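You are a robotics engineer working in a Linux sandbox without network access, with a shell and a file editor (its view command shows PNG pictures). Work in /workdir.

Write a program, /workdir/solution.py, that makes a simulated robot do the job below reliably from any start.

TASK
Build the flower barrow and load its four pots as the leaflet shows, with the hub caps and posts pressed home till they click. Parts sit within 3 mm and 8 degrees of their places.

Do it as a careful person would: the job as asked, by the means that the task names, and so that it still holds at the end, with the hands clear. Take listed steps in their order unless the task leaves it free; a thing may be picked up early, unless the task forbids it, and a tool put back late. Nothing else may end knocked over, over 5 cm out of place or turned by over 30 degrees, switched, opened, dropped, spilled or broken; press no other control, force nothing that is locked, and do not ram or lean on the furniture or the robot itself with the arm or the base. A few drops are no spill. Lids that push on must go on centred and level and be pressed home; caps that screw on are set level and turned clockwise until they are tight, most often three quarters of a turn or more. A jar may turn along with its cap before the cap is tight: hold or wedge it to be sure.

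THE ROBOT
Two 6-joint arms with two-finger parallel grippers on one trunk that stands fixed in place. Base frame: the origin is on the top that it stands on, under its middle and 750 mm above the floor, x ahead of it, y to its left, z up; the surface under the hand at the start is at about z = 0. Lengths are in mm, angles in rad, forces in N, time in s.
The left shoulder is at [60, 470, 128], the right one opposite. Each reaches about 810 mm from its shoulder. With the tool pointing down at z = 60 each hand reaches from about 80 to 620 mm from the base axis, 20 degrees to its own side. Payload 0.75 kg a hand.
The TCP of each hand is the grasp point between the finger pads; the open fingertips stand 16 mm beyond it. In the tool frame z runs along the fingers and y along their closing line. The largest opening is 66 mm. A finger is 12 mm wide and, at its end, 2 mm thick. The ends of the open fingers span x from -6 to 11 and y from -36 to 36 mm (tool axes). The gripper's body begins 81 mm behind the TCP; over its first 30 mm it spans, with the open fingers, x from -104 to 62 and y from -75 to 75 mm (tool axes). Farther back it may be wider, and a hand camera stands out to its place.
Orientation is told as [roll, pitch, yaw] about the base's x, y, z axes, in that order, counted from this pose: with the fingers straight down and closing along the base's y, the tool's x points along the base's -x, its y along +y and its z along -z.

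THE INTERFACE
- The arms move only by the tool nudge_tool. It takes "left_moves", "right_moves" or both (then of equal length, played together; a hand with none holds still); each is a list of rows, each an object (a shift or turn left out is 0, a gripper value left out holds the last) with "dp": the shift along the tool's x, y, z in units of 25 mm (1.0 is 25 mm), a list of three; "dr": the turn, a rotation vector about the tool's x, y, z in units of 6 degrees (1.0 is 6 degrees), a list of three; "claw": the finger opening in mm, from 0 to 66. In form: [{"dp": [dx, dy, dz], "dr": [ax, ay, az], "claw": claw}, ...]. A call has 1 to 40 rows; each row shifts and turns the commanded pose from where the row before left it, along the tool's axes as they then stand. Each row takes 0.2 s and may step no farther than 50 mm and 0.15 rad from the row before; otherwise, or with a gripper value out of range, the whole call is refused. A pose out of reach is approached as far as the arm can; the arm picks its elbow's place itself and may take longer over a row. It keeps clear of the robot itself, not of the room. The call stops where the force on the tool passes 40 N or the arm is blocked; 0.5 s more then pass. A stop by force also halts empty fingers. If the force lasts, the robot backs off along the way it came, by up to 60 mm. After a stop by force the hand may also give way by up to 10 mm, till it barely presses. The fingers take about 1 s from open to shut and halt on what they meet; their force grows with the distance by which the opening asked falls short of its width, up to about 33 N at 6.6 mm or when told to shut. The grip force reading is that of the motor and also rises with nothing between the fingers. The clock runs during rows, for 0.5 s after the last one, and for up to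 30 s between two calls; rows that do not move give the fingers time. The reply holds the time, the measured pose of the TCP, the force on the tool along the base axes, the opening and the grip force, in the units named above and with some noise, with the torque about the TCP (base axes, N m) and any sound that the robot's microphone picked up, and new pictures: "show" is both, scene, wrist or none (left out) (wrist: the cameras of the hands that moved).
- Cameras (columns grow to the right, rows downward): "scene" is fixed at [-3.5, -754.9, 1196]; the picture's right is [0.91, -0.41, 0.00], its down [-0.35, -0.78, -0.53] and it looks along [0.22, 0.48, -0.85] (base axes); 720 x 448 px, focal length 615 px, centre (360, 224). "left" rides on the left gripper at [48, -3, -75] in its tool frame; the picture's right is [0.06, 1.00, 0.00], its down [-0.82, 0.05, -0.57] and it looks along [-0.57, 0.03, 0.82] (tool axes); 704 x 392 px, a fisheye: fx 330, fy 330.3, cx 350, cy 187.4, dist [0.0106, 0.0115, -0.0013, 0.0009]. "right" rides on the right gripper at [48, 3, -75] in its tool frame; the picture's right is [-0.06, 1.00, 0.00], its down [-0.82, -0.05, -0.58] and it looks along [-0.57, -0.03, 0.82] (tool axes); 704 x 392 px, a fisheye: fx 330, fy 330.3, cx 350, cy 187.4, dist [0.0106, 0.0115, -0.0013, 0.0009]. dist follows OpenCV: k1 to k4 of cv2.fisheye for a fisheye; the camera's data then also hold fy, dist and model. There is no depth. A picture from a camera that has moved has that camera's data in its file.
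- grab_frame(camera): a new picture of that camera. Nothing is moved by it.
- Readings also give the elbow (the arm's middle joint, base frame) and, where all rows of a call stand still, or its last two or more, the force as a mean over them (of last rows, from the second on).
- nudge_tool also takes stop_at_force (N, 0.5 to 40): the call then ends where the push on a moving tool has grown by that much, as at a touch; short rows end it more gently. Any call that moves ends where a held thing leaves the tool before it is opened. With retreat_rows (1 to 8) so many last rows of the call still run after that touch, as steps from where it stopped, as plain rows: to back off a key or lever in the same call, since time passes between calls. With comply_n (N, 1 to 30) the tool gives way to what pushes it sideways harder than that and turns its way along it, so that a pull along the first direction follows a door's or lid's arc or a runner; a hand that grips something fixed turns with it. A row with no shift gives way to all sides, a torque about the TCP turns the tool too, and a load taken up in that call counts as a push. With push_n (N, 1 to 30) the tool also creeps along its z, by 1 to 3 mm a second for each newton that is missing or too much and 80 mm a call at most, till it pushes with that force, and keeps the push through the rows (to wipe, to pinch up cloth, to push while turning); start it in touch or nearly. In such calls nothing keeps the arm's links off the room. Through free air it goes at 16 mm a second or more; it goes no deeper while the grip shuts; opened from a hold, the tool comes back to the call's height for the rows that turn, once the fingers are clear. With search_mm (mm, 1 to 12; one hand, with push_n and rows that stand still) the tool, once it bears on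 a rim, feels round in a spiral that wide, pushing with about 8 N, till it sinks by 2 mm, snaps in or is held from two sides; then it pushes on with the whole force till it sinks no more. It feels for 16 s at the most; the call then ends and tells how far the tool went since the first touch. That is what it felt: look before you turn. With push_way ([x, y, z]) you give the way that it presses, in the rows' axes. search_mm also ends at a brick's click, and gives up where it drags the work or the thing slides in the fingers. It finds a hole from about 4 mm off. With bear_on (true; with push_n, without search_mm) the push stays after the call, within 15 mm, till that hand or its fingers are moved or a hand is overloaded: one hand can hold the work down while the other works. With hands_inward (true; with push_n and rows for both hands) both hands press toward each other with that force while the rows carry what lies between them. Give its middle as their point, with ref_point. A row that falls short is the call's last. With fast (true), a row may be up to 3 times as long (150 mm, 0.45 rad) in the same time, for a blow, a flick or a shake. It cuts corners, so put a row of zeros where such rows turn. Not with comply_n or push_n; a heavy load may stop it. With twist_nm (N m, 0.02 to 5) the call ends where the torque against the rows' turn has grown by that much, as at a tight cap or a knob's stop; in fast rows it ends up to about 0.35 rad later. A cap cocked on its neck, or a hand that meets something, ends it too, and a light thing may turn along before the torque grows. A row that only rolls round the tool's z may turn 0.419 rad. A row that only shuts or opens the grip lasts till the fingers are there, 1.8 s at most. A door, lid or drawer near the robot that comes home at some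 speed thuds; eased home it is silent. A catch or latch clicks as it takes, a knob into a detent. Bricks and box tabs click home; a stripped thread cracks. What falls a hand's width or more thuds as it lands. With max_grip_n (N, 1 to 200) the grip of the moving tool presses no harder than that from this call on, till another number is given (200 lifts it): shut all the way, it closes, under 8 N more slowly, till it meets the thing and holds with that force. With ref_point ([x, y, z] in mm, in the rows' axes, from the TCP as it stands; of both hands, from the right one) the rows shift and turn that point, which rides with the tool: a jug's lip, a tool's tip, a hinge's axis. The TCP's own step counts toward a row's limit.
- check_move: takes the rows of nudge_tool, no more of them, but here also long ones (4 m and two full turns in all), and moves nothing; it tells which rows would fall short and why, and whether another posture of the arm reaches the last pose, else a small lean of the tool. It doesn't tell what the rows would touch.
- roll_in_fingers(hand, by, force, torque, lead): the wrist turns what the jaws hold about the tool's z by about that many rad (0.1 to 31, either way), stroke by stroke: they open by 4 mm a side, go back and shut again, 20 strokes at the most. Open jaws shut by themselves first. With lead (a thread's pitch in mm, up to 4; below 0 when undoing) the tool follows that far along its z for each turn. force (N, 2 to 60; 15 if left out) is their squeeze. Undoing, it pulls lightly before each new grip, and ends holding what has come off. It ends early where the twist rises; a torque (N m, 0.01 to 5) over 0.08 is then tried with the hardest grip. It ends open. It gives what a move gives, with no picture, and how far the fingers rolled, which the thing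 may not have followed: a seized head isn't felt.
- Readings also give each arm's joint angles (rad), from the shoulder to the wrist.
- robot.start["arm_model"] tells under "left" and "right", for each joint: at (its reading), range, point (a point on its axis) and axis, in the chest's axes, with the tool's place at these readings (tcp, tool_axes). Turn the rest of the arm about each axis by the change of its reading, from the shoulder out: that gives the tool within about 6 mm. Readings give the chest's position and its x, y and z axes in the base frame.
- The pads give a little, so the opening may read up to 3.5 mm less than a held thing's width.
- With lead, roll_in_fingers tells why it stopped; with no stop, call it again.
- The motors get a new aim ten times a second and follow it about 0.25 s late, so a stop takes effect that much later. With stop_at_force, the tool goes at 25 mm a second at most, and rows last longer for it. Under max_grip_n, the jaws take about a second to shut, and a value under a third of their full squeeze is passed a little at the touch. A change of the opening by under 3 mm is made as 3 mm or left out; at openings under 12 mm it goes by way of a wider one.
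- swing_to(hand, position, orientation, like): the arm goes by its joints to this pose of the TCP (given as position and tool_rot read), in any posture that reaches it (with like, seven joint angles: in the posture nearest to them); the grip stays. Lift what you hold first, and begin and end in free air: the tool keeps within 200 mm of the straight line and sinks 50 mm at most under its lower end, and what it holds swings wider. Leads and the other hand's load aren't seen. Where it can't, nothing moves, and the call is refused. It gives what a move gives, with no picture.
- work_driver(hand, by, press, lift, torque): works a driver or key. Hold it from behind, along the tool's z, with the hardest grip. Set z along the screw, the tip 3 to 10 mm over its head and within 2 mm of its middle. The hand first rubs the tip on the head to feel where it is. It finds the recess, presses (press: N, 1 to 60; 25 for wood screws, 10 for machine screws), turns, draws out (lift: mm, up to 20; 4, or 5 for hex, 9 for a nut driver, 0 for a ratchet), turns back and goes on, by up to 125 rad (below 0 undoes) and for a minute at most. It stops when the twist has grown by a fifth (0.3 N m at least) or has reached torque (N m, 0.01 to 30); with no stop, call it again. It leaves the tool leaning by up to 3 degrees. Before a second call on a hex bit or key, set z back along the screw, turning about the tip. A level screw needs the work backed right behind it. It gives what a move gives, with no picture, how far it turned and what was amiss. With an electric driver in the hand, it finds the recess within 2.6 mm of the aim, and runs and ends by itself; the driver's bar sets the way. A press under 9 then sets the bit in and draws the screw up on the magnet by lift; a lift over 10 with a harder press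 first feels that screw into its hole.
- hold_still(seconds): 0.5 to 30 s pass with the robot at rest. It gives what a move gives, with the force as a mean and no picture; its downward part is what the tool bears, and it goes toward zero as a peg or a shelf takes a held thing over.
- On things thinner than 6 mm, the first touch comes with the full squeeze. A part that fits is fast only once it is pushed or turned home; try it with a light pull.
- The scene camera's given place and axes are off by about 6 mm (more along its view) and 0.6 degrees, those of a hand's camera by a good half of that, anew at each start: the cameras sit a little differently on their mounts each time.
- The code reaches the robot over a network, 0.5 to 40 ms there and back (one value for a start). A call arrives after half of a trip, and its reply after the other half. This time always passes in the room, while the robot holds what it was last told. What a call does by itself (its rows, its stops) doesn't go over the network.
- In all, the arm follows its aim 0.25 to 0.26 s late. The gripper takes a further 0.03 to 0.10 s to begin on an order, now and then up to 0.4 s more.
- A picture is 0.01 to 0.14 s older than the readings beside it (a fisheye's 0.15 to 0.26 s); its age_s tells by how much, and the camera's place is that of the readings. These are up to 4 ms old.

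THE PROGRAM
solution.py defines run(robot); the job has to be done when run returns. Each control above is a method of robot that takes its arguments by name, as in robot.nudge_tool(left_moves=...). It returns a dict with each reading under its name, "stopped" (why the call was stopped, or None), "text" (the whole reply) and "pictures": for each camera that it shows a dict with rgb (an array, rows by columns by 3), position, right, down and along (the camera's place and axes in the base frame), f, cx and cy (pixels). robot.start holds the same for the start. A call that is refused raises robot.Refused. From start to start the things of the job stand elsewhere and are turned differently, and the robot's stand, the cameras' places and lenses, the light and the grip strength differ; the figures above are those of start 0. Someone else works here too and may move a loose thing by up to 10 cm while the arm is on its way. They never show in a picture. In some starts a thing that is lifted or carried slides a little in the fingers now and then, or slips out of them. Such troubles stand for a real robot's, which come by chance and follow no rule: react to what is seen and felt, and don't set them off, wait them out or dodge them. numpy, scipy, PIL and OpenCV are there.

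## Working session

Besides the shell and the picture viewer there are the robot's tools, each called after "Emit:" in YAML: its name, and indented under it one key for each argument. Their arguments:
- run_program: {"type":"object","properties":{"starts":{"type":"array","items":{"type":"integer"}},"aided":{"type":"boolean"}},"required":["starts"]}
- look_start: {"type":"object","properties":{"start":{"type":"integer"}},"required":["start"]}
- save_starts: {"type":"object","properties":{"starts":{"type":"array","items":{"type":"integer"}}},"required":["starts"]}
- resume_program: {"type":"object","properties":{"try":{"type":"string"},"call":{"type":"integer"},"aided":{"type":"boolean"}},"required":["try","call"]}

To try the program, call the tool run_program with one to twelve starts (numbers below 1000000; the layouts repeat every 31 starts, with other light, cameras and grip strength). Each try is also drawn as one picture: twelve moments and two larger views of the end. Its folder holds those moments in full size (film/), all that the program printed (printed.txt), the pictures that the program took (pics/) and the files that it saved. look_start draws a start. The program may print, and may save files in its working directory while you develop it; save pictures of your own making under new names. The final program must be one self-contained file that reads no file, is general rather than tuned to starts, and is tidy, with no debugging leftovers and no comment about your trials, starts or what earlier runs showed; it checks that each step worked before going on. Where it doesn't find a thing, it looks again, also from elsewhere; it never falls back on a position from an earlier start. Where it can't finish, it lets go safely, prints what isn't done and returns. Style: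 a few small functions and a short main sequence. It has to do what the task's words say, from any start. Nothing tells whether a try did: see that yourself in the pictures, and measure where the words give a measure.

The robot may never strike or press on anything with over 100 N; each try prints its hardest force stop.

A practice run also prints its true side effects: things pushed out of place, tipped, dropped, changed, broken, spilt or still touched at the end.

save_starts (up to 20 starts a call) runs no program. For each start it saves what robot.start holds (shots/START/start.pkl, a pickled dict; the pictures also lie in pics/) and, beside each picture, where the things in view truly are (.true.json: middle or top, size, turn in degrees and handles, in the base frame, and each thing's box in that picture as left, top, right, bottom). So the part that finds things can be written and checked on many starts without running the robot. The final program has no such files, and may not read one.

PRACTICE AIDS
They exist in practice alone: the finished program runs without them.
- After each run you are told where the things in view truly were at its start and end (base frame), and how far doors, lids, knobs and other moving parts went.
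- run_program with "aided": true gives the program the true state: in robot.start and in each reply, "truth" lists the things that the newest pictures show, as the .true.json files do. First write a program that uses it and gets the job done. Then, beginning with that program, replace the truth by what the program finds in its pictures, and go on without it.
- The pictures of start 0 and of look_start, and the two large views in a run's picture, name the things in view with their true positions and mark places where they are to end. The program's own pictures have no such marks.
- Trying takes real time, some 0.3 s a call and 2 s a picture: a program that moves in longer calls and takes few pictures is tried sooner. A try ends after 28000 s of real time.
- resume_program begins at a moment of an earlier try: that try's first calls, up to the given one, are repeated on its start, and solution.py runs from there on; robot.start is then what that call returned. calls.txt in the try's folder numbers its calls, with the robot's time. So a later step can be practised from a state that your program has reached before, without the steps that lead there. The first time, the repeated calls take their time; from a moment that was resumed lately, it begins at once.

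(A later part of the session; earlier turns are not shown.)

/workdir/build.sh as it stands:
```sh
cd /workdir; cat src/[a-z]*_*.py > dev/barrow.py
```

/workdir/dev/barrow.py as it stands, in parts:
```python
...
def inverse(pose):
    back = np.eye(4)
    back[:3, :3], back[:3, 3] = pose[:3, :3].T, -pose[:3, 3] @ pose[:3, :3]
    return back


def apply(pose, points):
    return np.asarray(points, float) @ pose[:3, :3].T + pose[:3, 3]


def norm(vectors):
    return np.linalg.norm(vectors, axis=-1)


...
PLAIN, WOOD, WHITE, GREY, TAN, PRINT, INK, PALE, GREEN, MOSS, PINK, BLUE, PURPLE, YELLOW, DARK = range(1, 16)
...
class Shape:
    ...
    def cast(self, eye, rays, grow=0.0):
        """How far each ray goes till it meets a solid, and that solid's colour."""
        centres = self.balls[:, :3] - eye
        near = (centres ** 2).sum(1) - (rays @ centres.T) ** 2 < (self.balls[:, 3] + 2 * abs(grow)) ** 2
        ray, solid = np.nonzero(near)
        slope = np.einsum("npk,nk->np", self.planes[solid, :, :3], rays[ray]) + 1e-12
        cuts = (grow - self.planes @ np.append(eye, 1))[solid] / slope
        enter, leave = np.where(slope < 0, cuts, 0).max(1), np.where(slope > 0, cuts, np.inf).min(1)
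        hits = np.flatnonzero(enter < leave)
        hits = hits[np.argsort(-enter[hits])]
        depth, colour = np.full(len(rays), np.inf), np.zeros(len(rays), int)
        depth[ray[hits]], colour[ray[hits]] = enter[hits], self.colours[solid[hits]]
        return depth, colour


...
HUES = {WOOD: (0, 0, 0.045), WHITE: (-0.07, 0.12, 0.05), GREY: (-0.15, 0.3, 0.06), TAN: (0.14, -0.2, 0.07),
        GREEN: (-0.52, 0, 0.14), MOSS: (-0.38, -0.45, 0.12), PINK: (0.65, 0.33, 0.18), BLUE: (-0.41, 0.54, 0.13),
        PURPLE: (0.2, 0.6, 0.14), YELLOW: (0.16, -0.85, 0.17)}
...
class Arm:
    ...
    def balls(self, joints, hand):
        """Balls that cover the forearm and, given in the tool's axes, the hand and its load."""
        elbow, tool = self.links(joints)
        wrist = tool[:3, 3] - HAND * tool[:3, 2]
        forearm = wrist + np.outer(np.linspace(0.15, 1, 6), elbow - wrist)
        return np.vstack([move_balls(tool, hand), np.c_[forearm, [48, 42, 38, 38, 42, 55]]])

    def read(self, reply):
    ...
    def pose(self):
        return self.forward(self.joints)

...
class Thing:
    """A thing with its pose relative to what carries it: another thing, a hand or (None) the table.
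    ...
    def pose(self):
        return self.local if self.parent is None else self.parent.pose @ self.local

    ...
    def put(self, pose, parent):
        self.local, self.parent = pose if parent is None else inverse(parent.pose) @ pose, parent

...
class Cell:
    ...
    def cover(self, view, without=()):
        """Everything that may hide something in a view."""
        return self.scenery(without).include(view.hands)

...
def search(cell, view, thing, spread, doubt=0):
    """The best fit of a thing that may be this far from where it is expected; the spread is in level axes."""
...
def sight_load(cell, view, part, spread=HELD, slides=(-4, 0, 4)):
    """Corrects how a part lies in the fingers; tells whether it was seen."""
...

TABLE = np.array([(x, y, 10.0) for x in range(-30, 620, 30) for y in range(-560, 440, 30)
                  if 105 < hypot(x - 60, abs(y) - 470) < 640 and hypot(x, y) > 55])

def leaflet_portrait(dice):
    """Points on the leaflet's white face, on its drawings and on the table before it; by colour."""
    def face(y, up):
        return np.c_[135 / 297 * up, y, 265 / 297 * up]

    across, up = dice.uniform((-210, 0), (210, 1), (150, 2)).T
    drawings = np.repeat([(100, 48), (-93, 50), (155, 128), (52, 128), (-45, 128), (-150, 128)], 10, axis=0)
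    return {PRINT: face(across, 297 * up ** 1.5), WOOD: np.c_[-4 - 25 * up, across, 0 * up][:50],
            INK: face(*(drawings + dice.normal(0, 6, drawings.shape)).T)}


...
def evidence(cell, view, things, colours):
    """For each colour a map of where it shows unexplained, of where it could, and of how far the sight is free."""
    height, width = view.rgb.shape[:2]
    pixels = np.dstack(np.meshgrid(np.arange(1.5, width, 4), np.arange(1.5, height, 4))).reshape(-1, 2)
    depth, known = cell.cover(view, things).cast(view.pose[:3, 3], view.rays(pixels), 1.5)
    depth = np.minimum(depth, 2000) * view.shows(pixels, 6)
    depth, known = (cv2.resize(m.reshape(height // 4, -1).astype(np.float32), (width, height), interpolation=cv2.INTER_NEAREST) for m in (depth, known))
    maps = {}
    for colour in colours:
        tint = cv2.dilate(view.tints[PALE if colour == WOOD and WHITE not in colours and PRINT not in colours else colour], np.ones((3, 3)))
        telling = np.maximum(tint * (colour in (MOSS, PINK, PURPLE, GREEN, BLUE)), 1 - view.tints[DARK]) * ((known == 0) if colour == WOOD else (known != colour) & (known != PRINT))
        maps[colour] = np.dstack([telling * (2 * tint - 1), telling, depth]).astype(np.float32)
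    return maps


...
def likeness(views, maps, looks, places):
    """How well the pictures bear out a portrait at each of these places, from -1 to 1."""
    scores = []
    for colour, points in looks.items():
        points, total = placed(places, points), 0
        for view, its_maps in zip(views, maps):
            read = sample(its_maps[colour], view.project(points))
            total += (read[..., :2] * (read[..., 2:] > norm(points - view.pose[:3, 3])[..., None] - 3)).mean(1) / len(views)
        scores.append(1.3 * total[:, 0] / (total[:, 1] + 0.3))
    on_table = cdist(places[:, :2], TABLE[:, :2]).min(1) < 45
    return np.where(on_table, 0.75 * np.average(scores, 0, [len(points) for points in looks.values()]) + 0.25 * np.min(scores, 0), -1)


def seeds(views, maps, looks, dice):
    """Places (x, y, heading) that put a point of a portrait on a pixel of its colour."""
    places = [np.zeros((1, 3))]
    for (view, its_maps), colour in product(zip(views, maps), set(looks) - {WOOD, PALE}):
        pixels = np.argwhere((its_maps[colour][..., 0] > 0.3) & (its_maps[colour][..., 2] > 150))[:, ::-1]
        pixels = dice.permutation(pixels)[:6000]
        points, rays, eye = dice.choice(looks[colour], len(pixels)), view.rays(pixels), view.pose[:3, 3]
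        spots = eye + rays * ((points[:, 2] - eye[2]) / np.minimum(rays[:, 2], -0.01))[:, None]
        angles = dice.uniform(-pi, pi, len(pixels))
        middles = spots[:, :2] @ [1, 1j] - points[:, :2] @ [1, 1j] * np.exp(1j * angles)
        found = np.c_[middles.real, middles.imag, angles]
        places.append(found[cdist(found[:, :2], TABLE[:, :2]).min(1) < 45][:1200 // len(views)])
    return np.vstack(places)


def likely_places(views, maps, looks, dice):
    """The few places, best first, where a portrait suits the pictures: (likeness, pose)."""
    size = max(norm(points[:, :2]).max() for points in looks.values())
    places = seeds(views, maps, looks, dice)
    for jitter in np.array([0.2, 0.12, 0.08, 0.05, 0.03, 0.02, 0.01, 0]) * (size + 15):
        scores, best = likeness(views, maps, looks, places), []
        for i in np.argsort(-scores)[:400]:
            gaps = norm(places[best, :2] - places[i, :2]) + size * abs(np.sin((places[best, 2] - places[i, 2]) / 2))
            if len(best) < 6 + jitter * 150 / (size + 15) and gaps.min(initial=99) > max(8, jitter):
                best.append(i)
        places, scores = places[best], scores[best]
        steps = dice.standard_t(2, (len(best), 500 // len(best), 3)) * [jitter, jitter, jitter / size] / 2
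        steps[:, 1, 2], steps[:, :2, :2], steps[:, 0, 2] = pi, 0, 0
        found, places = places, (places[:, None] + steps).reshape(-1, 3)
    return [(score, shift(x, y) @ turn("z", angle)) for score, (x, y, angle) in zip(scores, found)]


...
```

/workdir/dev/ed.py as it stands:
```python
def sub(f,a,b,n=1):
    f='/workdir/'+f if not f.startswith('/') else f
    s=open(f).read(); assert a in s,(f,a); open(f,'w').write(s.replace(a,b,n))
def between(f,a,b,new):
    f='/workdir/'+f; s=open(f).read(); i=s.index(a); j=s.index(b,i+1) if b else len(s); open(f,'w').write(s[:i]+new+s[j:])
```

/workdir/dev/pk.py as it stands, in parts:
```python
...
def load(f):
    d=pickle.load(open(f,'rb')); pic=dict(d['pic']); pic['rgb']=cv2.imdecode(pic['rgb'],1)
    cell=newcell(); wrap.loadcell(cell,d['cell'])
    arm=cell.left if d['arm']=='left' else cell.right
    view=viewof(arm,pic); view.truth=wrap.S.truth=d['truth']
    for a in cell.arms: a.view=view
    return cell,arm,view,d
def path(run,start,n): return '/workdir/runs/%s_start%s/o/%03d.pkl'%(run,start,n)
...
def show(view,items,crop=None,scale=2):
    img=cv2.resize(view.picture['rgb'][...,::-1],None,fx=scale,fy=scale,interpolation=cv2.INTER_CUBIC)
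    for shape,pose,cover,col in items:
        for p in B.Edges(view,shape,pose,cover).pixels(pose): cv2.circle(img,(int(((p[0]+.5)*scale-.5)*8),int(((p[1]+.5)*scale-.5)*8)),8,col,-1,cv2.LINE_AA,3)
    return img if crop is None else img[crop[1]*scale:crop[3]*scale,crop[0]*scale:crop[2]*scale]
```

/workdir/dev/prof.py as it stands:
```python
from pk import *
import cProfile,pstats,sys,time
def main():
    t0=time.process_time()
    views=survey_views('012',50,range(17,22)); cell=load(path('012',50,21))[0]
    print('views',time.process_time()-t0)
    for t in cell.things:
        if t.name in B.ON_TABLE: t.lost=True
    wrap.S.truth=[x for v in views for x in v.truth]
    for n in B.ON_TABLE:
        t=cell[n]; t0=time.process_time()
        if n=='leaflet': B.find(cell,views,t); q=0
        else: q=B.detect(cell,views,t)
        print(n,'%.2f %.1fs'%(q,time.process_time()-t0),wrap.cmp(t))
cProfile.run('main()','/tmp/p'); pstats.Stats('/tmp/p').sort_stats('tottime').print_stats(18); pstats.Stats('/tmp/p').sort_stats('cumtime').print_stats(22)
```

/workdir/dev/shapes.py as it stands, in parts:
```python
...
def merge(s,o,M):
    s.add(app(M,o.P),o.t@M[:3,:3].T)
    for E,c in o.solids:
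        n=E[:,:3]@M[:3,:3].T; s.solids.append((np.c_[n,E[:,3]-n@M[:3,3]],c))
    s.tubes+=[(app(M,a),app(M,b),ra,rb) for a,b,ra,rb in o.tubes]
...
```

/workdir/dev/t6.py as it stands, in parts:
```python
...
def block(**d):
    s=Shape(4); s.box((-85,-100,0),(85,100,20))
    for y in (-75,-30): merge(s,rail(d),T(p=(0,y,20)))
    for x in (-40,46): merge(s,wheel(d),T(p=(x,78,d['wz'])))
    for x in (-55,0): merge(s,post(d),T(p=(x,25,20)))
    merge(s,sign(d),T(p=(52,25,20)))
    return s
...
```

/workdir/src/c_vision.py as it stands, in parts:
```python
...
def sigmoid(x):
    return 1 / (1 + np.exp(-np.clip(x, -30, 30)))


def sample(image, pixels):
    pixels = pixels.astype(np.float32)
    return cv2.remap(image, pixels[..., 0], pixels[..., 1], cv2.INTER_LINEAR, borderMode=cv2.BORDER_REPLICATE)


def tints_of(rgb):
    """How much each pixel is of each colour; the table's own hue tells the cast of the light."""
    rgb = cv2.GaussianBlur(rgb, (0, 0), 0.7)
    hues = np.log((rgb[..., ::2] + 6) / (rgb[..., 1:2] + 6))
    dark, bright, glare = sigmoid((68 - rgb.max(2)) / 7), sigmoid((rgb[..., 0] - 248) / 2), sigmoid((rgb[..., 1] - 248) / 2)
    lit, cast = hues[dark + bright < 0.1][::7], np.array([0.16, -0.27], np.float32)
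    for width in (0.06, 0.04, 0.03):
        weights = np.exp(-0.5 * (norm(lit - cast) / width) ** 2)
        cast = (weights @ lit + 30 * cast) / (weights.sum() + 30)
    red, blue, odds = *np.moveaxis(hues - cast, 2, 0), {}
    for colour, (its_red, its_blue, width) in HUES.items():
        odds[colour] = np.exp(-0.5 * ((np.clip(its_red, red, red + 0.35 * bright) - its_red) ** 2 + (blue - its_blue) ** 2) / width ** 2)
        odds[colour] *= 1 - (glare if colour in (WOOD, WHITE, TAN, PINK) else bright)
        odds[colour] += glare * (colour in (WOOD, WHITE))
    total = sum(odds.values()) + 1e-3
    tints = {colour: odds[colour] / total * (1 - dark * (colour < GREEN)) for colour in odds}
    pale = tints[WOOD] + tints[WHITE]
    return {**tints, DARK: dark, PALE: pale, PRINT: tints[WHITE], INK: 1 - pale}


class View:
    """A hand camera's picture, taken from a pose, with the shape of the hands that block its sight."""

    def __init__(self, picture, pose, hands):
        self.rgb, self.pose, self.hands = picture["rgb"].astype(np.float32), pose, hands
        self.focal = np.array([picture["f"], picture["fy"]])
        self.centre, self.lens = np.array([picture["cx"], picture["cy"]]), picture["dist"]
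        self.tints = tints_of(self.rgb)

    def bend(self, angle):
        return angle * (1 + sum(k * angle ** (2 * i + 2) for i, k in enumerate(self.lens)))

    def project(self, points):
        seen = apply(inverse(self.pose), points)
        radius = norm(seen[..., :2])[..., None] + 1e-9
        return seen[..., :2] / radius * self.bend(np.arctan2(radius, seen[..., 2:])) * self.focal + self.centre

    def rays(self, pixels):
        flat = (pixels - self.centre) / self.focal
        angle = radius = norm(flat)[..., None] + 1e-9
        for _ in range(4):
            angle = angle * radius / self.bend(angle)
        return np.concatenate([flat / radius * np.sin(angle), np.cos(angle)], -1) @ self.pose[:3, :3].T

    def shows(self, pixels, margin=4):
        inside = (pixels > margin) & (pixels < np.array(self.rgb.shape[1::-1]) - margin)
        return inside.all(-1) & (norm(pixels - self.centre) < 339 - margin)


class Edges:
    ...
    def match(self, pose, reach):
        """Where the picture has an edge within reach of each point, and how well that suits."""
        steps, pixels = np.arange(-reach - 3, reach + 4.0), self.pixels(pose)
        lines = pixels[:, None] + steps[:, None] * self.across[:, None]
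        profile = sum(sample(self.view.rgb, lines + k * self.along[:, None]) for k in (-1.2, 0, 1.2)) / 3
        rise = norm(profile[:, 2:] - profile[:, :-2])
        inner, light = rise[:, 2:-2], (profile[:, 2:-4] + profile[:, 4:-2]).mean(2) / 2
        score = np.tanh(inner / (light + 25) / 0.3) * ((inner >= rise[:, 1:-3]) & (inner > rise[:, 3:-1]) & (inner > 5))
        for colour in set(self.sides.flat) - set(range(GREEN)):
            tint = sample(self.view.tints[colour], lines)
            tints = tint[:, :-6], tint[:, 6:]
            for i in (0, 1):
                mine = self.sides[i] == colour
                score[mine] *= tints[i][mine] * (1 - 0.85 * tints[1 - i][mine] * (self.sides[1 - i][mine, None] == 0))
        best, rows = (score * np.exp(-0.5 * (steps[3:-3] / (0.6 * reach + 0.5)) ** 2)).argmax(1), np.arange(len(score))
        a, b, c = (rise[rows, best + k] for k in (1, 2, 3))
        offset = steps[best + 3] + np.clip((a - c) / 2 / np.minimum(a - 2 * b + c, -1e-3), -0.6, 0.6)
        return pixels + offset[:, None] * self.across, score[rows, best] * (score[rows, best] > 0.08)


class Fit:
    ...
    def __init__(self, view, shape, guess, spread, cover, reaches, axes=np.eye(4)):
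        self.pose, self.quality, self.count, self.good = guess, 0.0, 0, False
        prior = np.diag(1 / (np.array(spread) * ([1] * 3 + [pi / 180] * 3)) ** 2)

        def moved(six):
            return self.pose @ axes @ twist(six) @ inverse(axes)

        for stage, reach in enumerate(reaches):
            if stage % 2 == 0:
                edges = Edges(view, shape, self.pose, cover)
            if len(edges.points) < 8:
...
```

```bash
cd /workdir/dev; cat ed.py; cat > e1.py <<'E'
from ed import *
sub('a_geometry','''    return np.linalg.norm(vectors, axis=-1)''','''    return np.sqrt(np.einsum("...i,...i", vectors, vectors))''')
sub('a_geometry','''def apply(pose, points):''','''def rigid(pose):
    """The pose without the distortion that rounding leaves in long products."""
    u, _, v = np.linalg.svd(pose[:3, :3])
    return np.block([[u @ v, pose[:3, 3:]], [0, 0, 0, 1]])


def apply(pose, points):''')
between('b_shapes','''        centres = self.balls[:, :3] - eye''','''        hits = np.flatnonzero(enter < leave)''','''        centres = self.balls[:, :3] - eye
        ray, solid = np.nonzero((rays @ centres.T) ** 2 > norm(centres) ** 2 - (self.balls[:, 3] + 2 * abs(grow)) ** 2)
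        planes = self.planes.T.astype(np.float32)
        slope = sum(planes[k].take(solid, 1) * rays[ray, k].astype(np.float32) for k in range(3)) + 1e-9
        cuts = (grow - self.planes @ np.append(eye, 1)).T.astype(np.float32).take(solid, 1) / slope
        enter, leave = (cuts * (slope < 0)).max(0), np.where(slope > 0, cuts, np.inf).min(0)
''')
between('c_vision','''def tints_of(rgb):''','''class View:''','''def tints_of(rgb):
    """How much (0 to 255) each pixel is of each colour; the table's own hue tells the cast of the light."""
    r, g, b = cv2.split(cv2.GaussianBlur(rgb, (0, 0), 0.7))
    red, blue, odds = np.log((r + 6) / (g + 6)), np.log((b + 6) / (g + 6)), {}
    dark, bright, glare = sigmoid((68 - np.maximum(np.maximum(r, g), b)) / 7), sigmoid((r - 248) / 2), sigmoid((g - 248) / 2)
    lit, cast = np.column_stack([hue[dark + bright < 0.1][::7] for hue in (red, blue)]), np.array([0.16, -0.27])
    for width in (0.06, 0.04, 0.03):
        weights = np.exp(-0.5 * (norm(lit - cast) / width) ** 2)
        cast = (weights @ lit + 30 * cast) / (weights.sum() + 30)
    red, blue = red - float(cast[0]), blue - float(cast[1])
    for colour, (its_red, its_blue, width) in HUES.items():
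        far = (np.minimum(np.maximum(red, its_red), red + 0.35 * bright) - its_red) ** 2 + (blue - its_blue) ** 2
        odds[colour] = np.exp(-np.minimum(far / (2 * width ** 2), 30)) * (1 - (glare if colour in (WOOD, WHITE, TAN, PINK) else bright))
        odds[colour] += glare * (colour in (WOOD, WHITE))
    total = sum(odds.values()) + 1e-3
    tints = {colour: odds[colour] / total * (1 - dark * (colour < GREEN)) for colour in odds}
    pale = tints[WOOD] + tints[WHITE]
    tints |= {DARK: dark, PALE: pale, PRINT: tints[WHITE], INK: 1 - pale}
    return {colour: cv2.convertScaleAbs(tint, alpha=255) for colour, tint in tints.items()}


''')
sub('c_vision','''        return angle * (1 + sum(k * angle ** (2 * i + 2) for i, k in enumerate(self.lens)))''','''        square, (k1, k2, k3, k4) = angle * angle, self.lens
        return angle * (1 + square * (k1 + square * (k2 + square * (k3 + square * k4))))''')
sub('c_vision','''sample(self.view.tints[colour], lines)''','''sample(self.view.tints[colour], lines) / 255''')
sub('c_vision','''        self.pose, self.quality, self.count, self.good = guess, 0.0, 0, False
''','''        guess, axes = rigid(guess), rigid(axes)
        self.pose, self.quality, self.count, self.good = guess, 0.0, 0, False
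''')
sub('e_things','''self.local, self.parent = pose if parent is None else inverse(parent.pose) @ pose, parent''','''self.local, self.parent = rigid(pose if parent is None else inverse(parent.pose) @ pose), parent''')
between('fb_finding','''TABLE = np.array(''','''def leaflet_portrait''','''def on_table(x, y):
    """Whether a thing may lie here."""
    reach = np.hypot(x - 60, abs(y) - 470)
    return (abs(x - 285) < 345) & (abs(y + 75) < 515) & (reach > 80) & (reach < 675) & (np.hypot(x, y) > 30)


TABLE = np.array([(x, y, 10.0) for x in range(-30, 620, 30) for y in range(-560, 440, 30)
                  if 105 < hypot(x - 60, abs(y) - 470) < 640 and hypot(x, y) > 55])


''')
sub('fb_finding','''    on_table = cdist(places[:, :2], TABLE[:, :2]).min(1) < 45
    return np.where(on_table, 0.75''','''    return np.where(on_table(*places.T[:2]), 0.75''')
sub('fb_finding','''found[cdist(found[:, :2], TABLE[:, :2]).min(1) < 45]''','''found[on_table(middles.real, middles.imag)]''')
between('fb_finding','''        for i in np.argsort(-scores)[:400]:''','''        places, scores = places[best]''','''        left = np.argsort(-scores)[:400]
        while len(left) and len(best) < 6 + jitter * 150 / (size + 15):
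            best.append(left[0])
            gaps = places[left] - places[left[0]]
            left = left[norm(gaps[:, :2]) + size * abs(np.sin(gaps[:, 2] / 2)) > max(8, jitter)]
''')
sub('fb_finding','''        tint = cv2.dilate(view.tints[PALE if colour == WOOD and WHITE not in colours and PRINT not in colours else colour], np.ones((3, 3)))
        telling = np.maximum(tint * (colour in (MOSS, PINK, PURPLE, GREEN, BLUE)), 1 - view.tints[DARK]) * ((known == 0) if colour == WOOD else (known != colour) & (known != PRINT))
        maps[colour] = np.dstack([telling * (2 * tint - 1), telling, depth]).astype(np.float32)
''','''        tint = view.tints[PALE if colour == WOOD and WHITE not in colours and PRINT not in colours else colour]
        tint = cv2.dilate(tint, np.ones((3, 3))) / np.float32(255)
        telling = np.maximum(tint * (colour in (MOSS, PINK, PURPLE, GREEN, BLUE)), 1 - view.tints[DARK] / np.float32(255))
        telling *= (known == 0) if colour == WOOD else (known != colour) & (known != PRINT)
        maps[colour] = cv2.merge([telling * (2 * tint - 1), telling, depth])
''')
E
python e1.py; sh ../build.sh;  python prof.py | cut -c1-150 | grep -v "^$" | head -36
```

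```text
def sub(f,a,b,n=1):
    f='/workdir/'+f if not f.startswith('/') else f
    s=open(f).read(); assert a in s,(f,a); open(f,'w').write(s.replace(a,b,n))
def between(f,a,b,new):
    f='/workdir/'+f; s=open(f).read(); i=s.index(a); j=s.index(b,i+1) if b else len(s); open(f,'w').write(s[:i]+new+s[j:])
views 0.70284162
body 0.94 2.3s  [est-true [-6.7 -1.5 -0.8] yaw 0.3 tilt 0.5/0]
block 1.00 2.7s 
awning 0.94 2.5s  [est-true [-8.9 -0.9  0.1] yaw 0.1 tilt 0.3/0]
leaflet 0.00 1.6s 
white pot 0.83 3.6s  [est-true [-11.3  -3.5  -0.9] yaw -12.5 tilt 0.7/0]
blue pot 0.71 3.4s  [est-true [-5.9  4.7 -0.3] yaw 33.7 tilt 0.2/0]
yellow pot 0.71 3.7s  [est-true [-7.9 -0.6  0. ] yaw 9.2 tilt 1.1/0]
purple pot 0.58 3.3s  [est-true [-8.2 -2.1 -0.8] yaw 64.3 tilt 0.7/0]
cap 1 0.98 4.1s  [est-true [-5.3  3.9 -0.3] yaw 64.3 tilt 0.3/0]
cap 2 0.92 4.2s  [est-true [-8.7 -1.1 -0.5] yaw 89.5 tilt 0.1/0]
Fri Dec 25 21:13:59 2026    /tmp/p
         5876750 function calls (5872662 primitive calls) in 21.699 seconds
   Ordered by: internal time
   List reduced from 353 to 18 due to restriction <18>
   ncalls  tottime  percall  cumtime  percall filename:lineno(function)
   453756    4.092    0.000    4.092    0.000 {method 'reduce' of 'numpy.ufunc' objects}
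     3885    2.688    0.001    5.550    0.001 /workdir/dev/barrow.py:172(cast)
       86    2.489    0.029   11.747    0.137 /workdir/dev/barrow.py:1149(likely_places)
    16900    1.314    0.000    3.842    0.000 /workdir/dev/barrow.py:352(project)
     3885    1.143    0.000    1.143    0.000 {built-in method numpy._core._multiarray_umath.c_einsum}
      863    1.030    0.001    1.030    0.001 {built-in method scipy.spatial._distance_pybind.cdist_euclidean}
      688    0.684    0.001    6.985    0.010 /workdir/dev/barrow.py:1121(likeness)
    37025    0.593    0.000    0.600    0.000 /workdir/dev/barrow.py:64(apply)
     6746    0.583    0.000    0.583    0.000 {remap}
   137000    0.577    0.000    0.577    0.000 /workdir/dev/barrow.py:350(<genexpr>)
     8535    0.480    0.000    0.480    0.000 {method 'nonzero' of 'numpy.ndarray' objects}
       12    0.377    0.031    0.566    0.047 /workdir/dev/barrow.py:320(tints_of)
      285    0.319    0.001    0.319    0.001 {dilate}
     2184    0.274    0.000    0.350    0.000 /workdir/dev/barrow.py:1114(placed)
       90    0.191    0.002    3.330    0.037 /workdir/dev/barrow.py:1099(evidence)
   322064    0.187    0.000    3.567    0.000 /workdir/dev/barrow.py:68(norm)
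Fri Dec 25 21:13:59 2026    /tmp/p
         5876750 function calls (5872662 primitive calls) in 21.699 secondsTraceback (most recent call last):
  File "/workdir/dev/e1.py", line 2, in <module>
    sub('a_geometry','''    return np.linalg.norm(vectors, axis=-1)''','''    return np.sqrt(np.einsum("...i,...i", vectors, vectors))''')
    ~~~^^^^^^^^^^^^^^^^^^^^^^^^^^^^^^^^^^^^^^^^^^^^^^^^^^^^^^^^^^^^^^^^^^^^^^^^^^^^^^^^^^^^^^^^^^^^^^^^^^^^^^^^^^^^^^^^^^^^^^^^^^^^^^^^^^^
  File "/workdir/dev/ed.py", line 3, in sub
    s=open(f).read(); assert a in s,(f,a); open(f,'w').write(s.replace(a,b,n))
      ~~~~^^^
FileNotFoundError: [Errno 2] No such file or directory: '/workdir/a_geometry'
```

```bash
cd /workdir/dev; cat > ed.py <<'E'
def P(f): return f if f.startswith('/') else '/workdir/'+f if '.' in f else '/workdir/src/'+f+'.py'
def sub(f,a,b,n=1):
    f=P(f); s=open(f).read(); assert a in s,(f,a); open(f,'w').write(s.replace(a,b,n))
def between(f,a,b,new):
    f=P(f); s=open(f).read(); i=s.index(a); j=s.index(b,i+1) if b else len(s); open(f,'w').write(s[:i]+new+s[j:])
E
cp -r ../src ../src_012; python e1.py; sh ../build.sh;  python prof.py | cut -c1-150 | grep -v "^$" | head -30
```

```text
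views 0.30180830000000003
body 0.94 1.5s  [est-true [-6.7 -1.5 -0.8] yaw 0.3 tilt 0.5/0]
block 0.98 1.5s 
awning 0.93 1.4s  [est-true [-8.9 -0.9  0.2] yaw 0.1 tilt 0.3/0]
leaflet 0.00 1.0s 
white pot 0.81 2.1s  [est-true [-11.3  -3.4  -0.8] yaw 74.7 tilt 0.7/0]
blue pot 0.87 1.8s  [est-true [-5.6  4.7 -0.3] yaw -8.1 tilt 0.1/0]
yellow pot 0.65 2.2s  [est-true [-8.3 -0.4 -0. ] yaw 42.3 tilt 0.8/0]
purple pot 0.58 2.0s  [est-true [-8.2 -1.8 -0.4] yaw -51.6 tilt 0.7/0]
cap 1 0.98 2.3s  [est-true [-5.4  3.9 -0.4] yaw -54.1 tilt 0.4/0]
cap 2 0.89 2.2s  [est-true [-8.7 -1.1 -0.4] yaw 66.1 tilt 0.1/0]
Fri Dec 25 21:14:18 2026    /tmp/p
         2695250 function calls (2648074 primitive calls) in 10.371 seconds
   Ordered by: internal time
   List reduced from 359 to 18 due to restriction <18>
   ncalls  tottime  percall  cumtime  percall filename:lineno(function)
    16768    1.262    0.000    2.434    0.000 /workdir/dev/barrow.py:360(project)
    43754    0.829    0.000    0.829    0.000 {method 'reduce' of 'numpy.ufunc' objects}
     3777    0.802    0.000    2.230    0.001 /workdir/dev/barrow.py:178(cast)
      688    0.653    0.001    4.528    0.007 /workdir/dev/barrow.py:1138(likeness)
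    70191    0.617    0.000    0.617    0.000 {built-in method numpy._core._multiarray_umath.c_einsum}
    36608    0.577    0.000    0.583    0.000 /workdir/dev/barrow.py:70(apply)
    15108    0.571    0.000    0.571    0.000 {method 'take' of 'numpy.ndarray' objects}
     6766    0.524    0.000    0.524    0.000 {remap}
     8301    0.467    0.000    0.467    0.000 {method 'nonzero' of 'numpy.ndarray' objects}
    26980    0.274    0.000    0.274    0.000 /workdir/dev/barrow.py:356(bend)
     2184    0.261    0.000    0.332    0.000 /workdir/dev/barrow.py:1131(placed)
    70191    0.255    0.000    0.926    0.000 /workdir/dev/barrow.py:74(norm)
       86    0.203    0.002    5.047    0.059 /workdir/dev/barrow.py:1165(likely_places)
    15108    0.175    0.000    0.615    0.000 /workdir/dev/barrow.py:183(<genexpr>)
```

```bash
cd /workdir; cat solution.py; cat runs/017*/printed.txt | cut -c1-200 | head -40; grep -h "!!" runs/01[12]_start*/log.txt | cut -c12-260 | sed 's/^ *//' | sed 's/[0-9.]\+/N/g' | sort | uniq -c | sort -rn | head -30
```

```text
import sys; sys.path.insert(0,'/workdir/dev')
import wrap, barrow as B, res, numpy as np, cv2
from barrow import *
def builtin(arm,force,n=8,**k):
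    way=unit(force)@arm.aim[:3,:3]; t=wrap.S.t
    o=arm.robot.nudge_tool(**{arm.name+'_moves':[{}]*n},push_n=float(norm(force)),push_way=way.tolist(),**k)
    for a in arm,arm.mate: a.read(o)
    ex=[l[:330] for l in o['text'].split('\n') if not l.startswith(('left','right','t:','chest'))]
    print('  dt %.1f'%(o['t']-t),'F',o[arm.name+'_force'],o['stopped'],ex)
def main(robot):
    cell=res.resume(robot,'/workdir/runs/012_start33/o/068.pkl'); L,R=cell.left,cell.right
    job=JOBS[2]; f=Fitting(cell,R,job); f.look(); way=f.inward*[1,1,0]
    builtin(L,-24*Z,15,bear_on=True); f.look(LOOSE,10)
    R.send([shift(*way*-14)@R.aim])
    for aside in ((0,0),(2,0),(0,-2),(-2,1),(0,2.5),(3,-2)):
        R.slide(f.tool(19,aside)); R.slide(f.tool(15,aside)); f.look(LOOSE); R.settle(f.tool(10.5,aside),.9,3,f.pegs,f.inward)
        print(aside,'from',f.offsets()[0])
        builtin(R,10*way,2,search_mm=4); a=f.offsets()[0]; f.look(LOOSE); print('   ->',a,f.offsets()[0])
        try:
            down,up=R.slack(R.joints); p=R.pose; keep=R.told; R.told=R.forward(R.raw+(down+up)/2); R.anchor()
            print('   anchored: moved',apply(R.pose,PINCH)-apply(p,PINCH),'F',wrap.force(R),'t',wrap.S.t)
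        except Trouble as e: print(e); break
def run(robot): wrap.guarded(robot,main,900,150)
  dt 3.6 F [-1.7, 5.8, 25.7] None []
(0, 0) from [-0.3 -0.2 10.9]
  dt 12.8 F [-0.3, -0.3, 0.5] stopped in row 2 (right hand): it sank and bears again, or is held from two sides; the commanded pose is now the measured one ['the right tool went since the first touch:
   -> [-2.1 -3.   0. ] [-0.4 -2.9  0. ]
   anchored: moved [ 0.  -0.7 -0.6] F [ 0.5  0.3 -1. ] t 862.4
(2, 0) from [ 2.2  0.5 11.2]
  dt 17.7 F [-1.1, -8.2, 0.2] None ['the right tool went since the first touch: [0.8, 3.0, 2.0]']
   -> [ -0.1 -11.4  -5.2] [  4.8 -11.6  -2.4]
   anchored: moved [ 0.1 -0.3 -0.1] F [ 0.2 -2.4  1.1] t 887.5
(0, -2) from [-0.9 -2.4 10.3]
  dt 17.8 F [3.2, -7.0, 4.6] None ['the right tool went since the first touch: [3.3, 1.0, -1.4]']
   -> [ -6.9 -10.6  -3.5] [ -3.5 -11.8  -1.3]
   anchored: moved [-0.4 -1.1 -1. ] F [-1.2 -0.7 -0.6] t 915.2
(-2, 1) from [-1.8  1.  10.8]
  dt 13.2 F [-5.5, -15.7, 2.1] None ['the right tool went since the first touch: [9.4, 5.3, 8.3]']
   -> [-9.2 -7.4 -1.2] [-9.  -5.4  4.7]
   anchored: moved [ 0.4 -0.4 -0.1] F [ 0.  -1.2  0. ] t 937.0
EXC Trouble('the right arm was stopped in row 8 (right hand): the force on the tool passed its limit at 46 N (the readings are from after the stop); the commanded pose is now the measured one') | jobs
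pecks 
troubles []
     12 !! None right hand out of reach, approached as far as the arm can: row N (row N: the arm would meet the robot's body; short by N mm and N rad)
      9 !! None heard: snap
      7 !! stopped in row N (left hand): the force on the tool passed its limit at N N (the readings are from after the stop); the commanded pose is now the measured one stops so far: N, the hardest at N N|stopped in row N (left hand): the force on t
      3 !! stopped in row N (left hand): the held thing left the tool; the commanded pose is now the measured one stopped in row N (left hand): the held thing left the tool; the commanded pose is now the measured one
      1 !! stopped in row N (left hand): the held thing left the tool; the commanded pose is now the measured one stops so far: N|stopped in row N (left hand): the held thing left the tool; the commanded pose is now the measured one
      1 !! stopped in row N (left hand): the arm was blocked (hand on the other arm); the commanded pose is now the measured one stops so far: N|stopped in row N (left hand): the arm was blocked (hand on the other arm); the commanded pose is now the me
      1 !! stopped in row N (left hand): the arm was blocked (hand on something outside); the commanded pose is now the measured one stops so far: N|stopped in row N (left hand): the arm was blocked (hand on something outside); the commanded pose is no
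      1 !! None left hand out of reach, approached as far as the arm can: row N (row N: joint N at its end (N is at the shoulder); short by N mm and N rad)
      1 !! None heard: pop
```

```bash
cd /workdir; for f in runs/01[12]_start*/log.txt; do grep -n -B5 "!! stopped" $f | grep -v "^--" | cut -c1-190 | sed 's/  */ /g' | sed "s/^/$(echo $f | cut -c6-16) /" ; done | sed 's/(the readings are.*//; s/; the commanded.*//' | head -90
```

```text
011_start10 104- 64 214.0 claw r 0 -> 0.0 F [-1.8 -1.9 -0. ]
011_start10 105- 65 216.3 move r 6 to [349.3 -4.9 66.7] err [-0.2 -1.1 -3.9] rot [ 0.4 -0.4 0.2] F [1. 0.8 1.6] w 0.0 
011_start10 106- 66 217.6 move r 1 to [349.3 -4.9 66.7] err [-0.9 -0.5 -3.7] rot [ 0.3 -0. 0.1] F [ 2. 3. -0.9] w 0.0 
011_start10 107- 67 219.8 move r 5 to [349.3 -4.9 58.7] err [-0.2 -0.8 -0.3] rot [-0. -0.1 0.3] F [ 3.5 3.4 17.7] w 0.0 push [ -0. -0. -16.]
011_start10 108- 67 219.8 insert left wheel 1 body [-55. 56.3 30. ]
011_start10 109: 68 224.4 !! stopped in row 19 (left hand): the held thing left the tool
011_start14 200- 126 340.5 LOOK #31 left
011_start14 201- 126 340.5 sight_load wheel 2 q 0.91 n 103 moved [-0.7 1.5 -0. 0. 0.2 0.9] [est-true [0.9 1.1 0.7] yaw 0.2 tilt 90.4/90]
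011_start14 202- 126 340.5 search body q 0.82 n 227 moved [ 1.8 6.9 1.7 0.7 -0.1 -2.2] [est-true [1.1 2.4 1.7] yaw 0.1 tilt 0.7/0]
011_start14 203- 126 340.5 -> look True offsets [-17.8 31. 12.2]
011_start14 204- 126 340.5 peck 7 [-0. -0.]
011_start14 205: 127 342.4 !! stopped in row 7 (left hand): the force on the tool passed its limit at 44 N 
011_start29 116- 71 224.1 LOOK #24 left
011_start29 117- 71 224.1 sight_load wheel 1 q 0.43 n 41 moved [-0.1 1. -0.2 1. 0.9 12.3] [est-true [ 1.5 0.3 -21.3] yaw -0.1 tilt 89.7/90]
011_start29 118- 71 224.1 search body q 0.48 n 125 moved [ 0.3 -1.7 -0.2 -0.2 -0.1 0.9] [est-true [ 4.8 -0.2 -0.4] yaw -1.1 tilt 0.6/0]
011_start29 119- 71 224.1 -> look False offsets [ 9. 12. 16.4]
011_start29 120- 72 225.9 move l 2 to [209.9 106.2 48.1] err [ 8.8 1.1 11.8] rot [ 0.7 -1.5 -0.5] F [ 8.5 17.9 33.5] w 7.6 
011_start29 121: 73 227.1 !! stopped in row 4 (left hand): the force on the tool passed its limit at 47 N 
011_start29 154- 92 282.1 LOOK #28 left
011_start29 155- 92 282.1 sight_load wheel 1 q 0.14 n 12 moved [ 7.9 1.1 0.8 0.6 0.2 12.1] [est-true [ 10.5 -3.9 -35.2] yaw 1.3 tilt 87.4/86]
011_start29 156- 92 282.1 search body q 0.75 n 169 moved [ 0.2 0.7 0.2 0. -0.2 -0.6] [est-true [ 4.9 -1.1 0.4] yaw -1.1 tilt 0.4/0]
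011_start29 157- 92 282.1 -> look True offsets [-13.1 16.3 38.4]
011_start29 158- 93 284.1 move l 3 to [202.8 92.1 48.6] err [-13.3 -13.5 12. ] rot [ 2.9 -0.3 0.9] F [-7.5 -8.7 31. ] w 7.0 
011_start29 159: 94 285.6 !! stopped in row 5 (left hand): the force on the tool passed its limit at 43 N 
011_start29 185- 110 335.6 LOOK #31 left
011_start29 186- 110 335.6 sight_load wheel 1 q 0.12 n 11 moved [ 3.7 0.8 0.4 1.6 0.8 -0.6] [est-true [ 9.1 0.1 -40.3] yaw 0.3 tilt 93.4/92]
011_start29 187- 110 335.6 search body q 0.79 n 185 moved [-0.4 -1. 0.3 -0.4 0.2 -0.4] [est-true [ 4.9 -1.7 0.2] yaw -1.0 tilt 0.5/0]
011_start29 188- 110 335.6 -> look True offsets [-6.1 21.6 27. ]
011_start29 189- 110 335.6 peck 7 [-0. -0.]
011_start29 190: 111 337.3 !! stopped in row 5 (left hand): the force on the tool passed its limit at 48 N 
011_start29 216- 127 385.8 LOOK #34 left
011_start29 217- 127 385.8 sight_load wheel 1 q 0.13 n 14 moved [ 9.1 1.5 -0.1 3.1 0.8 13.7] [est-true [ 13.7 -0.7 -39.5] yaw -0.4 tilt 94.7/92]
011_start29 218- 127 385.8 search body q 0.67 n 158 moved [-0.9 -0.5 0.4 -0.5 0.3 -0.5] [est-true [ 4.8 -0.6 0.3] yaw -1.0 tilt 0.6/0]
011_start29 219- 127 385.8 -> look True offsets [-6.2 29.6 25.7]
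011_start29 220- 127 385.8 peck 7 [-0. -0.]
011_start29 221: 128 388.0 !! stopped in row 6 (left hand): the force on the tool passed its limit at 43 N 
012_start32 436- 209 583.2 look
012_start32 437- 210 584.3 LOOK #53 left
012_start32 438- 210 584.3 sight_load cap 1 q 0.50 n 26 moved [ 0.1 -0.4 -0.4 0.6 0.3 0.8] [est-true [ 0.3 -0.9 -2.1] yaw 0.2 tilt 89.5/90]
012_start32 439- 210 584.3 search body q 0.47 n 34 moved [ 0.1 -2. 0.2 0.1 0. -0.1] [est-true [3.3 0.4 1.4] yaw 0.7 tilt 2.8/0]
012_start32 440- 210 584.3 -> look False offsets [ 0.1 2.7 -1.1]
012_start32 441: 211 586.4 !! stopped in row 5 (left hand): the force on the tool passed its limit at 42 N 
012_start41 275- 123 406.0 -> look False offsets [2.3 1.1 6.2]
012_start41 276- 124 410.8 move l 1 to [208.1 89.2 47.9] err [-17.4 -11.2 2.4] rot [ -2.2 -1.8 -116.4] F [-0.7 -4.9 -1.1] w 20.0 
012_start41 277- 124 410.8 -> push_home None offsets [-12.6 -1.2 -9.4]
012_start41 278- 124 410.8 withdraw left 27.0
012_start41 279- 125 412.4 claw l 27.0 -> 28.6 F [-0.4 -0.1 3.2]
012_start41 280: 126 414.2 !! stopped in row 6 (left hand): the arm was blocked (hand on something outside)
012_start41 317- 149 464.6 move r 1 to [237.6 14.2 69.2] err [ 0.3 -0.8 -4. ] rot [ 0.4 -0.2 0.3] F [ 2.2 3.7 -0.2] w 0.0 
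012_start41 318- 150 467.1 move r 6 to [237.6 14.2 61.2] err [ 0.5 -0.4 1.4] rot [-0.2 0.3 0.3] F [ 0.8 -2.9 8.8] w 0.0 push [ -0.9 4.9 -20. ]
012_start41 319- 150 467.1 insert
012_start41 320- 150 467.1 -> insert None offsets [ 0.3 -0.1 1.3]
012_start41 321- 150 467.1 push_home 0
012_start41 322: 151 469.3 !! stopped in row 8 (left hand): the arm was blocked (hand on the other arm)
012_start41 354- 169 514.3 move l 19 to [148.1 299.7 309.6] err [-1.4 -1.8 2.2] rot [0.1 0.5 0.4] F [ 0.4 1. -3.1] w 7.3 
012_start41 355- 170 515.4 LOOK #46 left
012_start41 356- 170 515.4 find body
012_start41 357- 170 515.4 detect body q 0.28 [477.2 457.2 0.4] on [est-true [ 268.9 164.8 -176.6] yaw 7.5 tilt 0.1/95]
012_start41 358- 170 515.4 look_at body
012_start41 359: 171 519.2 !! stopped in row 13 (left hand): the held thing left the tool
012_start52 144- 65 286.8 move l 2 to [227.6 -6.1 52.8] err [ 0.5 0.5 -1.7] rot [-0.1 0.4 0.1] F [ 0.5 -0.2 1.7] w 40.0 
012_start52 145- 66 288.3 move l 1 to [227.6 -6.1 52.8] err [-0.3 0.2 -2.8] rot [ 0.1 0.2 -0.3] F [ 1.9 -4.3 0.1] w 40.0 
012_start52 146- 67 289.9 move l 1 to [227.6 -6.1 52.8] err [ 0.3 -1.3 0.1] rot [ 0.1 -0.1 0. ] F [ 0.2 0. -1.7] w 40.0 
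012_start52 147- 68 291.6 claw l 0 -> 22.1 F [ 0.5 -2.8 -0.5]
012_start52 148- 69 293.3 move l 4 to [228.1 -7.4 67.6] err [-0.1 1.6 -3.8] rot [-0.1 0.3 0.2] F [ 0.9 -1.5 -4.4] w 22.1 
012_start52 149: 70 294.9 !! stopped in row 6 (left hand): the held thing left the toolsed: -e expression #1, char 17: unknown option to 's'
sed: -e expression #1, char 17: unknown option to 's'
sed: -e expression #1, char 17: unknown option to 's'
sed: -e expression #1, char 17: unknown option to 's'
sed: -e expression #1, char 17: unknown option to 's'
```

```bash
cd /workdir; cat > dev/qs.py <<'E'
import sys,re,glob,collections,numpy as np
D=collections.defaultdict(list)
for f in sum((glob.glob(f'/workdir/runs/{r}_start*/log.txt') for r in sys.argv[1:]),[]):
    job=''
    for l in open(f):
        m=re.search(r'=== JOB (\w+ \w+|\w+)',l)
        if m: job=re.sub(r' (\d|real)|(white|blue|yellow|purple) ','',m[1])
        m=re.search(r'(sight_load|search) (.*?) q ([\d.]+) n (\d+)',l)
        if m: D[job,m[1],re.sub(r' \d|(white|blue|yellow|purple) ','',m[2])].append((float(m[3]),int(m[4])))
for k,v in sorted(D.items()):
    v=np.array(v); print(*k,len(v),'q',np.percentile(v[:,0],[0,10,50]).round(2),'n',np.percentile(v[:,1],[0,10,50]).round(),'bad',((v[:,0]<.5)|(v[:,1]<14)).sum())
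E
python dev/qs.py 011
```

```text
 search awning 1 q [0.92 0.92 0.92] n [598. 598. 598.] bad 0
 search body 149 q [0.68 0.8  0.88] n [302. 375. 465.] bad 0
 search cap 4 q [0. 0. 0.] n [0. 0. 0.] bad 4
awning search awning 6 q [0.76 0.81 0.92] n [381. 426. 520.] bad 0
awning search body 19 q [0. 0. 0.] n [0. 0. 0.] bad 15
awning sight_load awning 19 q [0.18 0.68 0.86] n [ 71. 277. 388.] bad 2
post search block 8 q [0.87 0.93 0.98] n [43. 46. 80.] bad 0
post search body 38 q [0.23 0.71 0.87] n [ 33.  88. 133.] bad 1
post search cap 1 q [0.86 0.86 0.86] n [88. 88. 88.] bad 0
post search post 18 q [0.   0.01 0.94] n [  0.   1. 100.] bad 3
post sight_load post 31 q [0.66 0.8  0.91] n [51. 59. 84.] bad 0
pot search body 51 q [0.71 0.82 0.89] n [ 74. 112. 153.] bad 0
pot search pot 27 q [0.43 0.44 0.88] n [ 52.  58. 108.] bad 5
pot sight_load pot 51 q [0.14 0.73 0.84] n [14. 75. 88.] bad 1
rail search block 3 q [0.71 0.77 1.  ] n [45. 51. 76.] bad 0
rail search body 70 q [0.46 0.83 0.91] n [ 6. 36. 47.] bad 4
rail search rail 4 q [0.73 0.73 0.75] n [250. 260. 312.] bad 0
rail sight_load rail 70 q [0.02 0.03 0.04] n [10. 12. 17.] bad 45
sign search awning 12 q [0.78 0.8  0.9 ] n [145. 153. 210.] bad 0
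sign search block 3 q [0.96 0.97 1.  ] n [38. 38. 39.] bad 0
sign search sign 6 q [0.9  0.9  0.94] n [103. 104. 131.] bad 0
sign sight_load sign 12 q [0.74 0.76 0.85] n [67. 74. 88.] bad 0
wheel search block 5 q [0.48 0.55 0.87] n [22. 30. 49.] bad 1
wheel search body 53 q [0.47 0.72 0.82] n [ 95. 140. 171.] bad 2
wheel search wheel 6 q [0.7  0.74 0.84] n [119. 120. 137.] bad 0
wheel sight_load wheel 41 q [0.1  0.12 0.21] n [11. 17. 28.] bad 25
```

```bash
cd /workdir; python dev/qs.py 012 | grep -v "^ s"; grep -B1 "sight_load rail" runs/011_start*/log.txt | grep LOOK | awk '{print $1,$5}' | sed 's/runs.011_start//; s/.log.txt-//' | tr '\n' ';'; cat dev/refit.py | head -30
```

```text
cap search body 129 q [0.   0.02 0.83] n [ 0.  6. 85.] bad 37
cap search cap 20 q [0.01 0.34 0.9 ] n [ 1. 16. 66.] bad 7
cap sight_load body 4 q [0.7  0.71 0.74] n [221. 222. 248.] bad 0
cap sight_load cap 102 q [0.   0.   0.55] n [ 0.  0. 36.] bad 45
wheel search block 18 q [0.81 0.85 0.92] n [36. 40. 92.] bad 0
wheel search body 263 q [0.02 0.18 0.79] n [  3.  38. 155.] bad 74
wheel search wheel 77 q [0.   0.2  0.76] n [ 0. 32. 69.] bad 21
wheel sight_load body 2 q [0.73 0.73 0.74] n [245. 245. 246.] bad 0
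wheel sight_load wheel 158 q [0.17 0.68 0.86] n [14. 62. 78.] bad 6
11 #55;11 #56;11 #57;11 #58;11 #59;11 #60;11 #61;11 #62;11 #63;11 #64;11 #65;11 #66;11 #67;11 #68;11 #69;11 #70;11 #71;11 #72;11 #73;11 #74;11 #75;11 #76;11 #77;11 #78;11 #79;11 #80;11 #81;11 #82;11 #84;11 #85;11 #86;11 #87;11 #88;11 #89;11 #90;11 #91;11 #92;11 #93;11 #94;11 #95;11 #96;11 #97;11 #98;11 #99;11 #100;11 #101;11 #102;11 #103;11 #104;11 #105;11 #106;11 #107;11 #108;4 #47;4 #48;4 #49;4 #50;4 #51;4 #52;4 #55;4 #56;4 #57;4 #58;4 #59;4 #60;4 #61;4 #62;4 #64;4 #66;4 #68;"""re-run the logged sightings of a run with the present code, carrying the hold from look to look"""
from pk import *
import sys,re,collections
res=collections.defaultdict(list); run=sys.argv[1]; watch=sys.argv[2:]
for dd in sorted(glob.glob(f'/workdir/runs/{run}_start*')):
    n=0; cnt=collections.Counter(); hold={}
    for l in open(dd+'/log.txt'):
        m=re.search(r'LOOK #(\d+)',l)
        if m: n=int(m[1])
        m=re.search(r'(search|sight_load) (.*) q (\S+) n (\d+)',l)
        if not m or n<21: continue
        k=m[1]+' '+m[2]; cnt[k]+=1; w=any(x in dd[-7:]+k for x in watch)
        if cnt[k]>(12 if w else 3): continue
        c,arm,v,d=load(dd+'/o/%03d.pkl'%n); t=c[m[2]]
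        if m[1]=='search': f=B.search(c,v,t,B.LOOSE)
        else:
            _bf=B.best_fit; got=[]; B.best_fit=lambda *a:got.append(_bf(*a)) or got[-1]
            t.local=hold.get(k,t.local); B.sight_load(c,v,t); B.best_fit=_bf; f=got[0]; hold[k]=t.local
        res[k.rstrip(' 12')].append([float(m[3]),f.quality,int(m[4]),f.count])
        if w:
            b=c['body']; B.sight(c,v,b,B.LOOSE); rb=wrap.true_of(b); rt=wrap.true_of(t)
            if rb and rt: print(dd[-7:],n,k,'q %.2f n %d'%(f.quality,f.count),'rel err in body axes',((rt[0]-rt[1]['centre'])-(rb[0]-rb[1]['centre']))@b.pose[:3,:3])
        elif f.quality<min(.6,float(m[3])-.1): print(dd[-7:],n,k,m[3],'->','%.2f'%f.quality,f.count)
np.set_printoptions(precision=2,suppress=True)
for k,v in sorted(res.items()): print('%-22s'%k,len(v),np.mean(v,0),np.min(v,0))
```

```bash
cd /workdir/dev; cat > t1.py <<'E'
from pk import *
ims=[]
for s,n in ((4,47),(4,49),(4,55),(11,56)):
    c,arm,v,d=load(path('011',s,n)); t=c.load(arm)
    _bf=B.best_fit; got=[]; B.best_fit=lambda *a:got.append(_bf(*a)) or got[-1]; B.sight_load(c,v,t); B.best_fit=_bf; f=got[0]
    b=c['body']; g=B.search(c,v,b,B.LOOSE)
    print(s,n,t.name,f.quality,f.count,'body',g.quality,g.count,wrap.cmp(B.Thing('',t.kind,f.pose)),wrap.cmp(B.Thing('',b.kind,g.pose)))
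    ims.append(show(v,[(t.kind.shape,f.pose,c.cover(v,[t]),(255,0,0)),(b.kind.shape,g.pose,c.cover(v,[b]),(0,0,255))],(200,0,500,330),2))
cv2.imwrite('/workdir/v/a.png',np.hstack(ims[:3]))
E
python t1.py
```

```text
4 47 rail 1 0.7156862745098039 146 body 0.9069767441860465 78  [est-true [-1.5 -0.9 -4.2] yaw 0.1 tilt 0.6/1]  [est-true [-3.  -0.9 -0.1] yaw -0.6 tilt 0.4/0]
4 49 rail 1 0.6894736842105263 131 body 0.9298245614035088 53  [est-true [-3.4 -0.5 -3.6] yaw -0.3 tilt 1.3/0]  [est-true [-4.4 -1.3 -0. ] yaw -0.7 tilt 0.3/0]
4 55 rail 2 0.6736111111111112 97 body 1.0 26  [est-true [-4.7 -0.8 -2.7] yaw -0.2 tilt 2.9/0]  [est-true [-2.6 -0.5 -0.5] yaw 0.2 tilt 0.1/0]
11 56 rail 1 0.6978723404255319 164 body 0.9 54  [est-true [-2.4 -9.3  1.4] yaw -0.3 tilt 0.8/3]  [est-true [-3.3 -1.7 -0.1] yaw -0.3 tilt 0.1/0]
```

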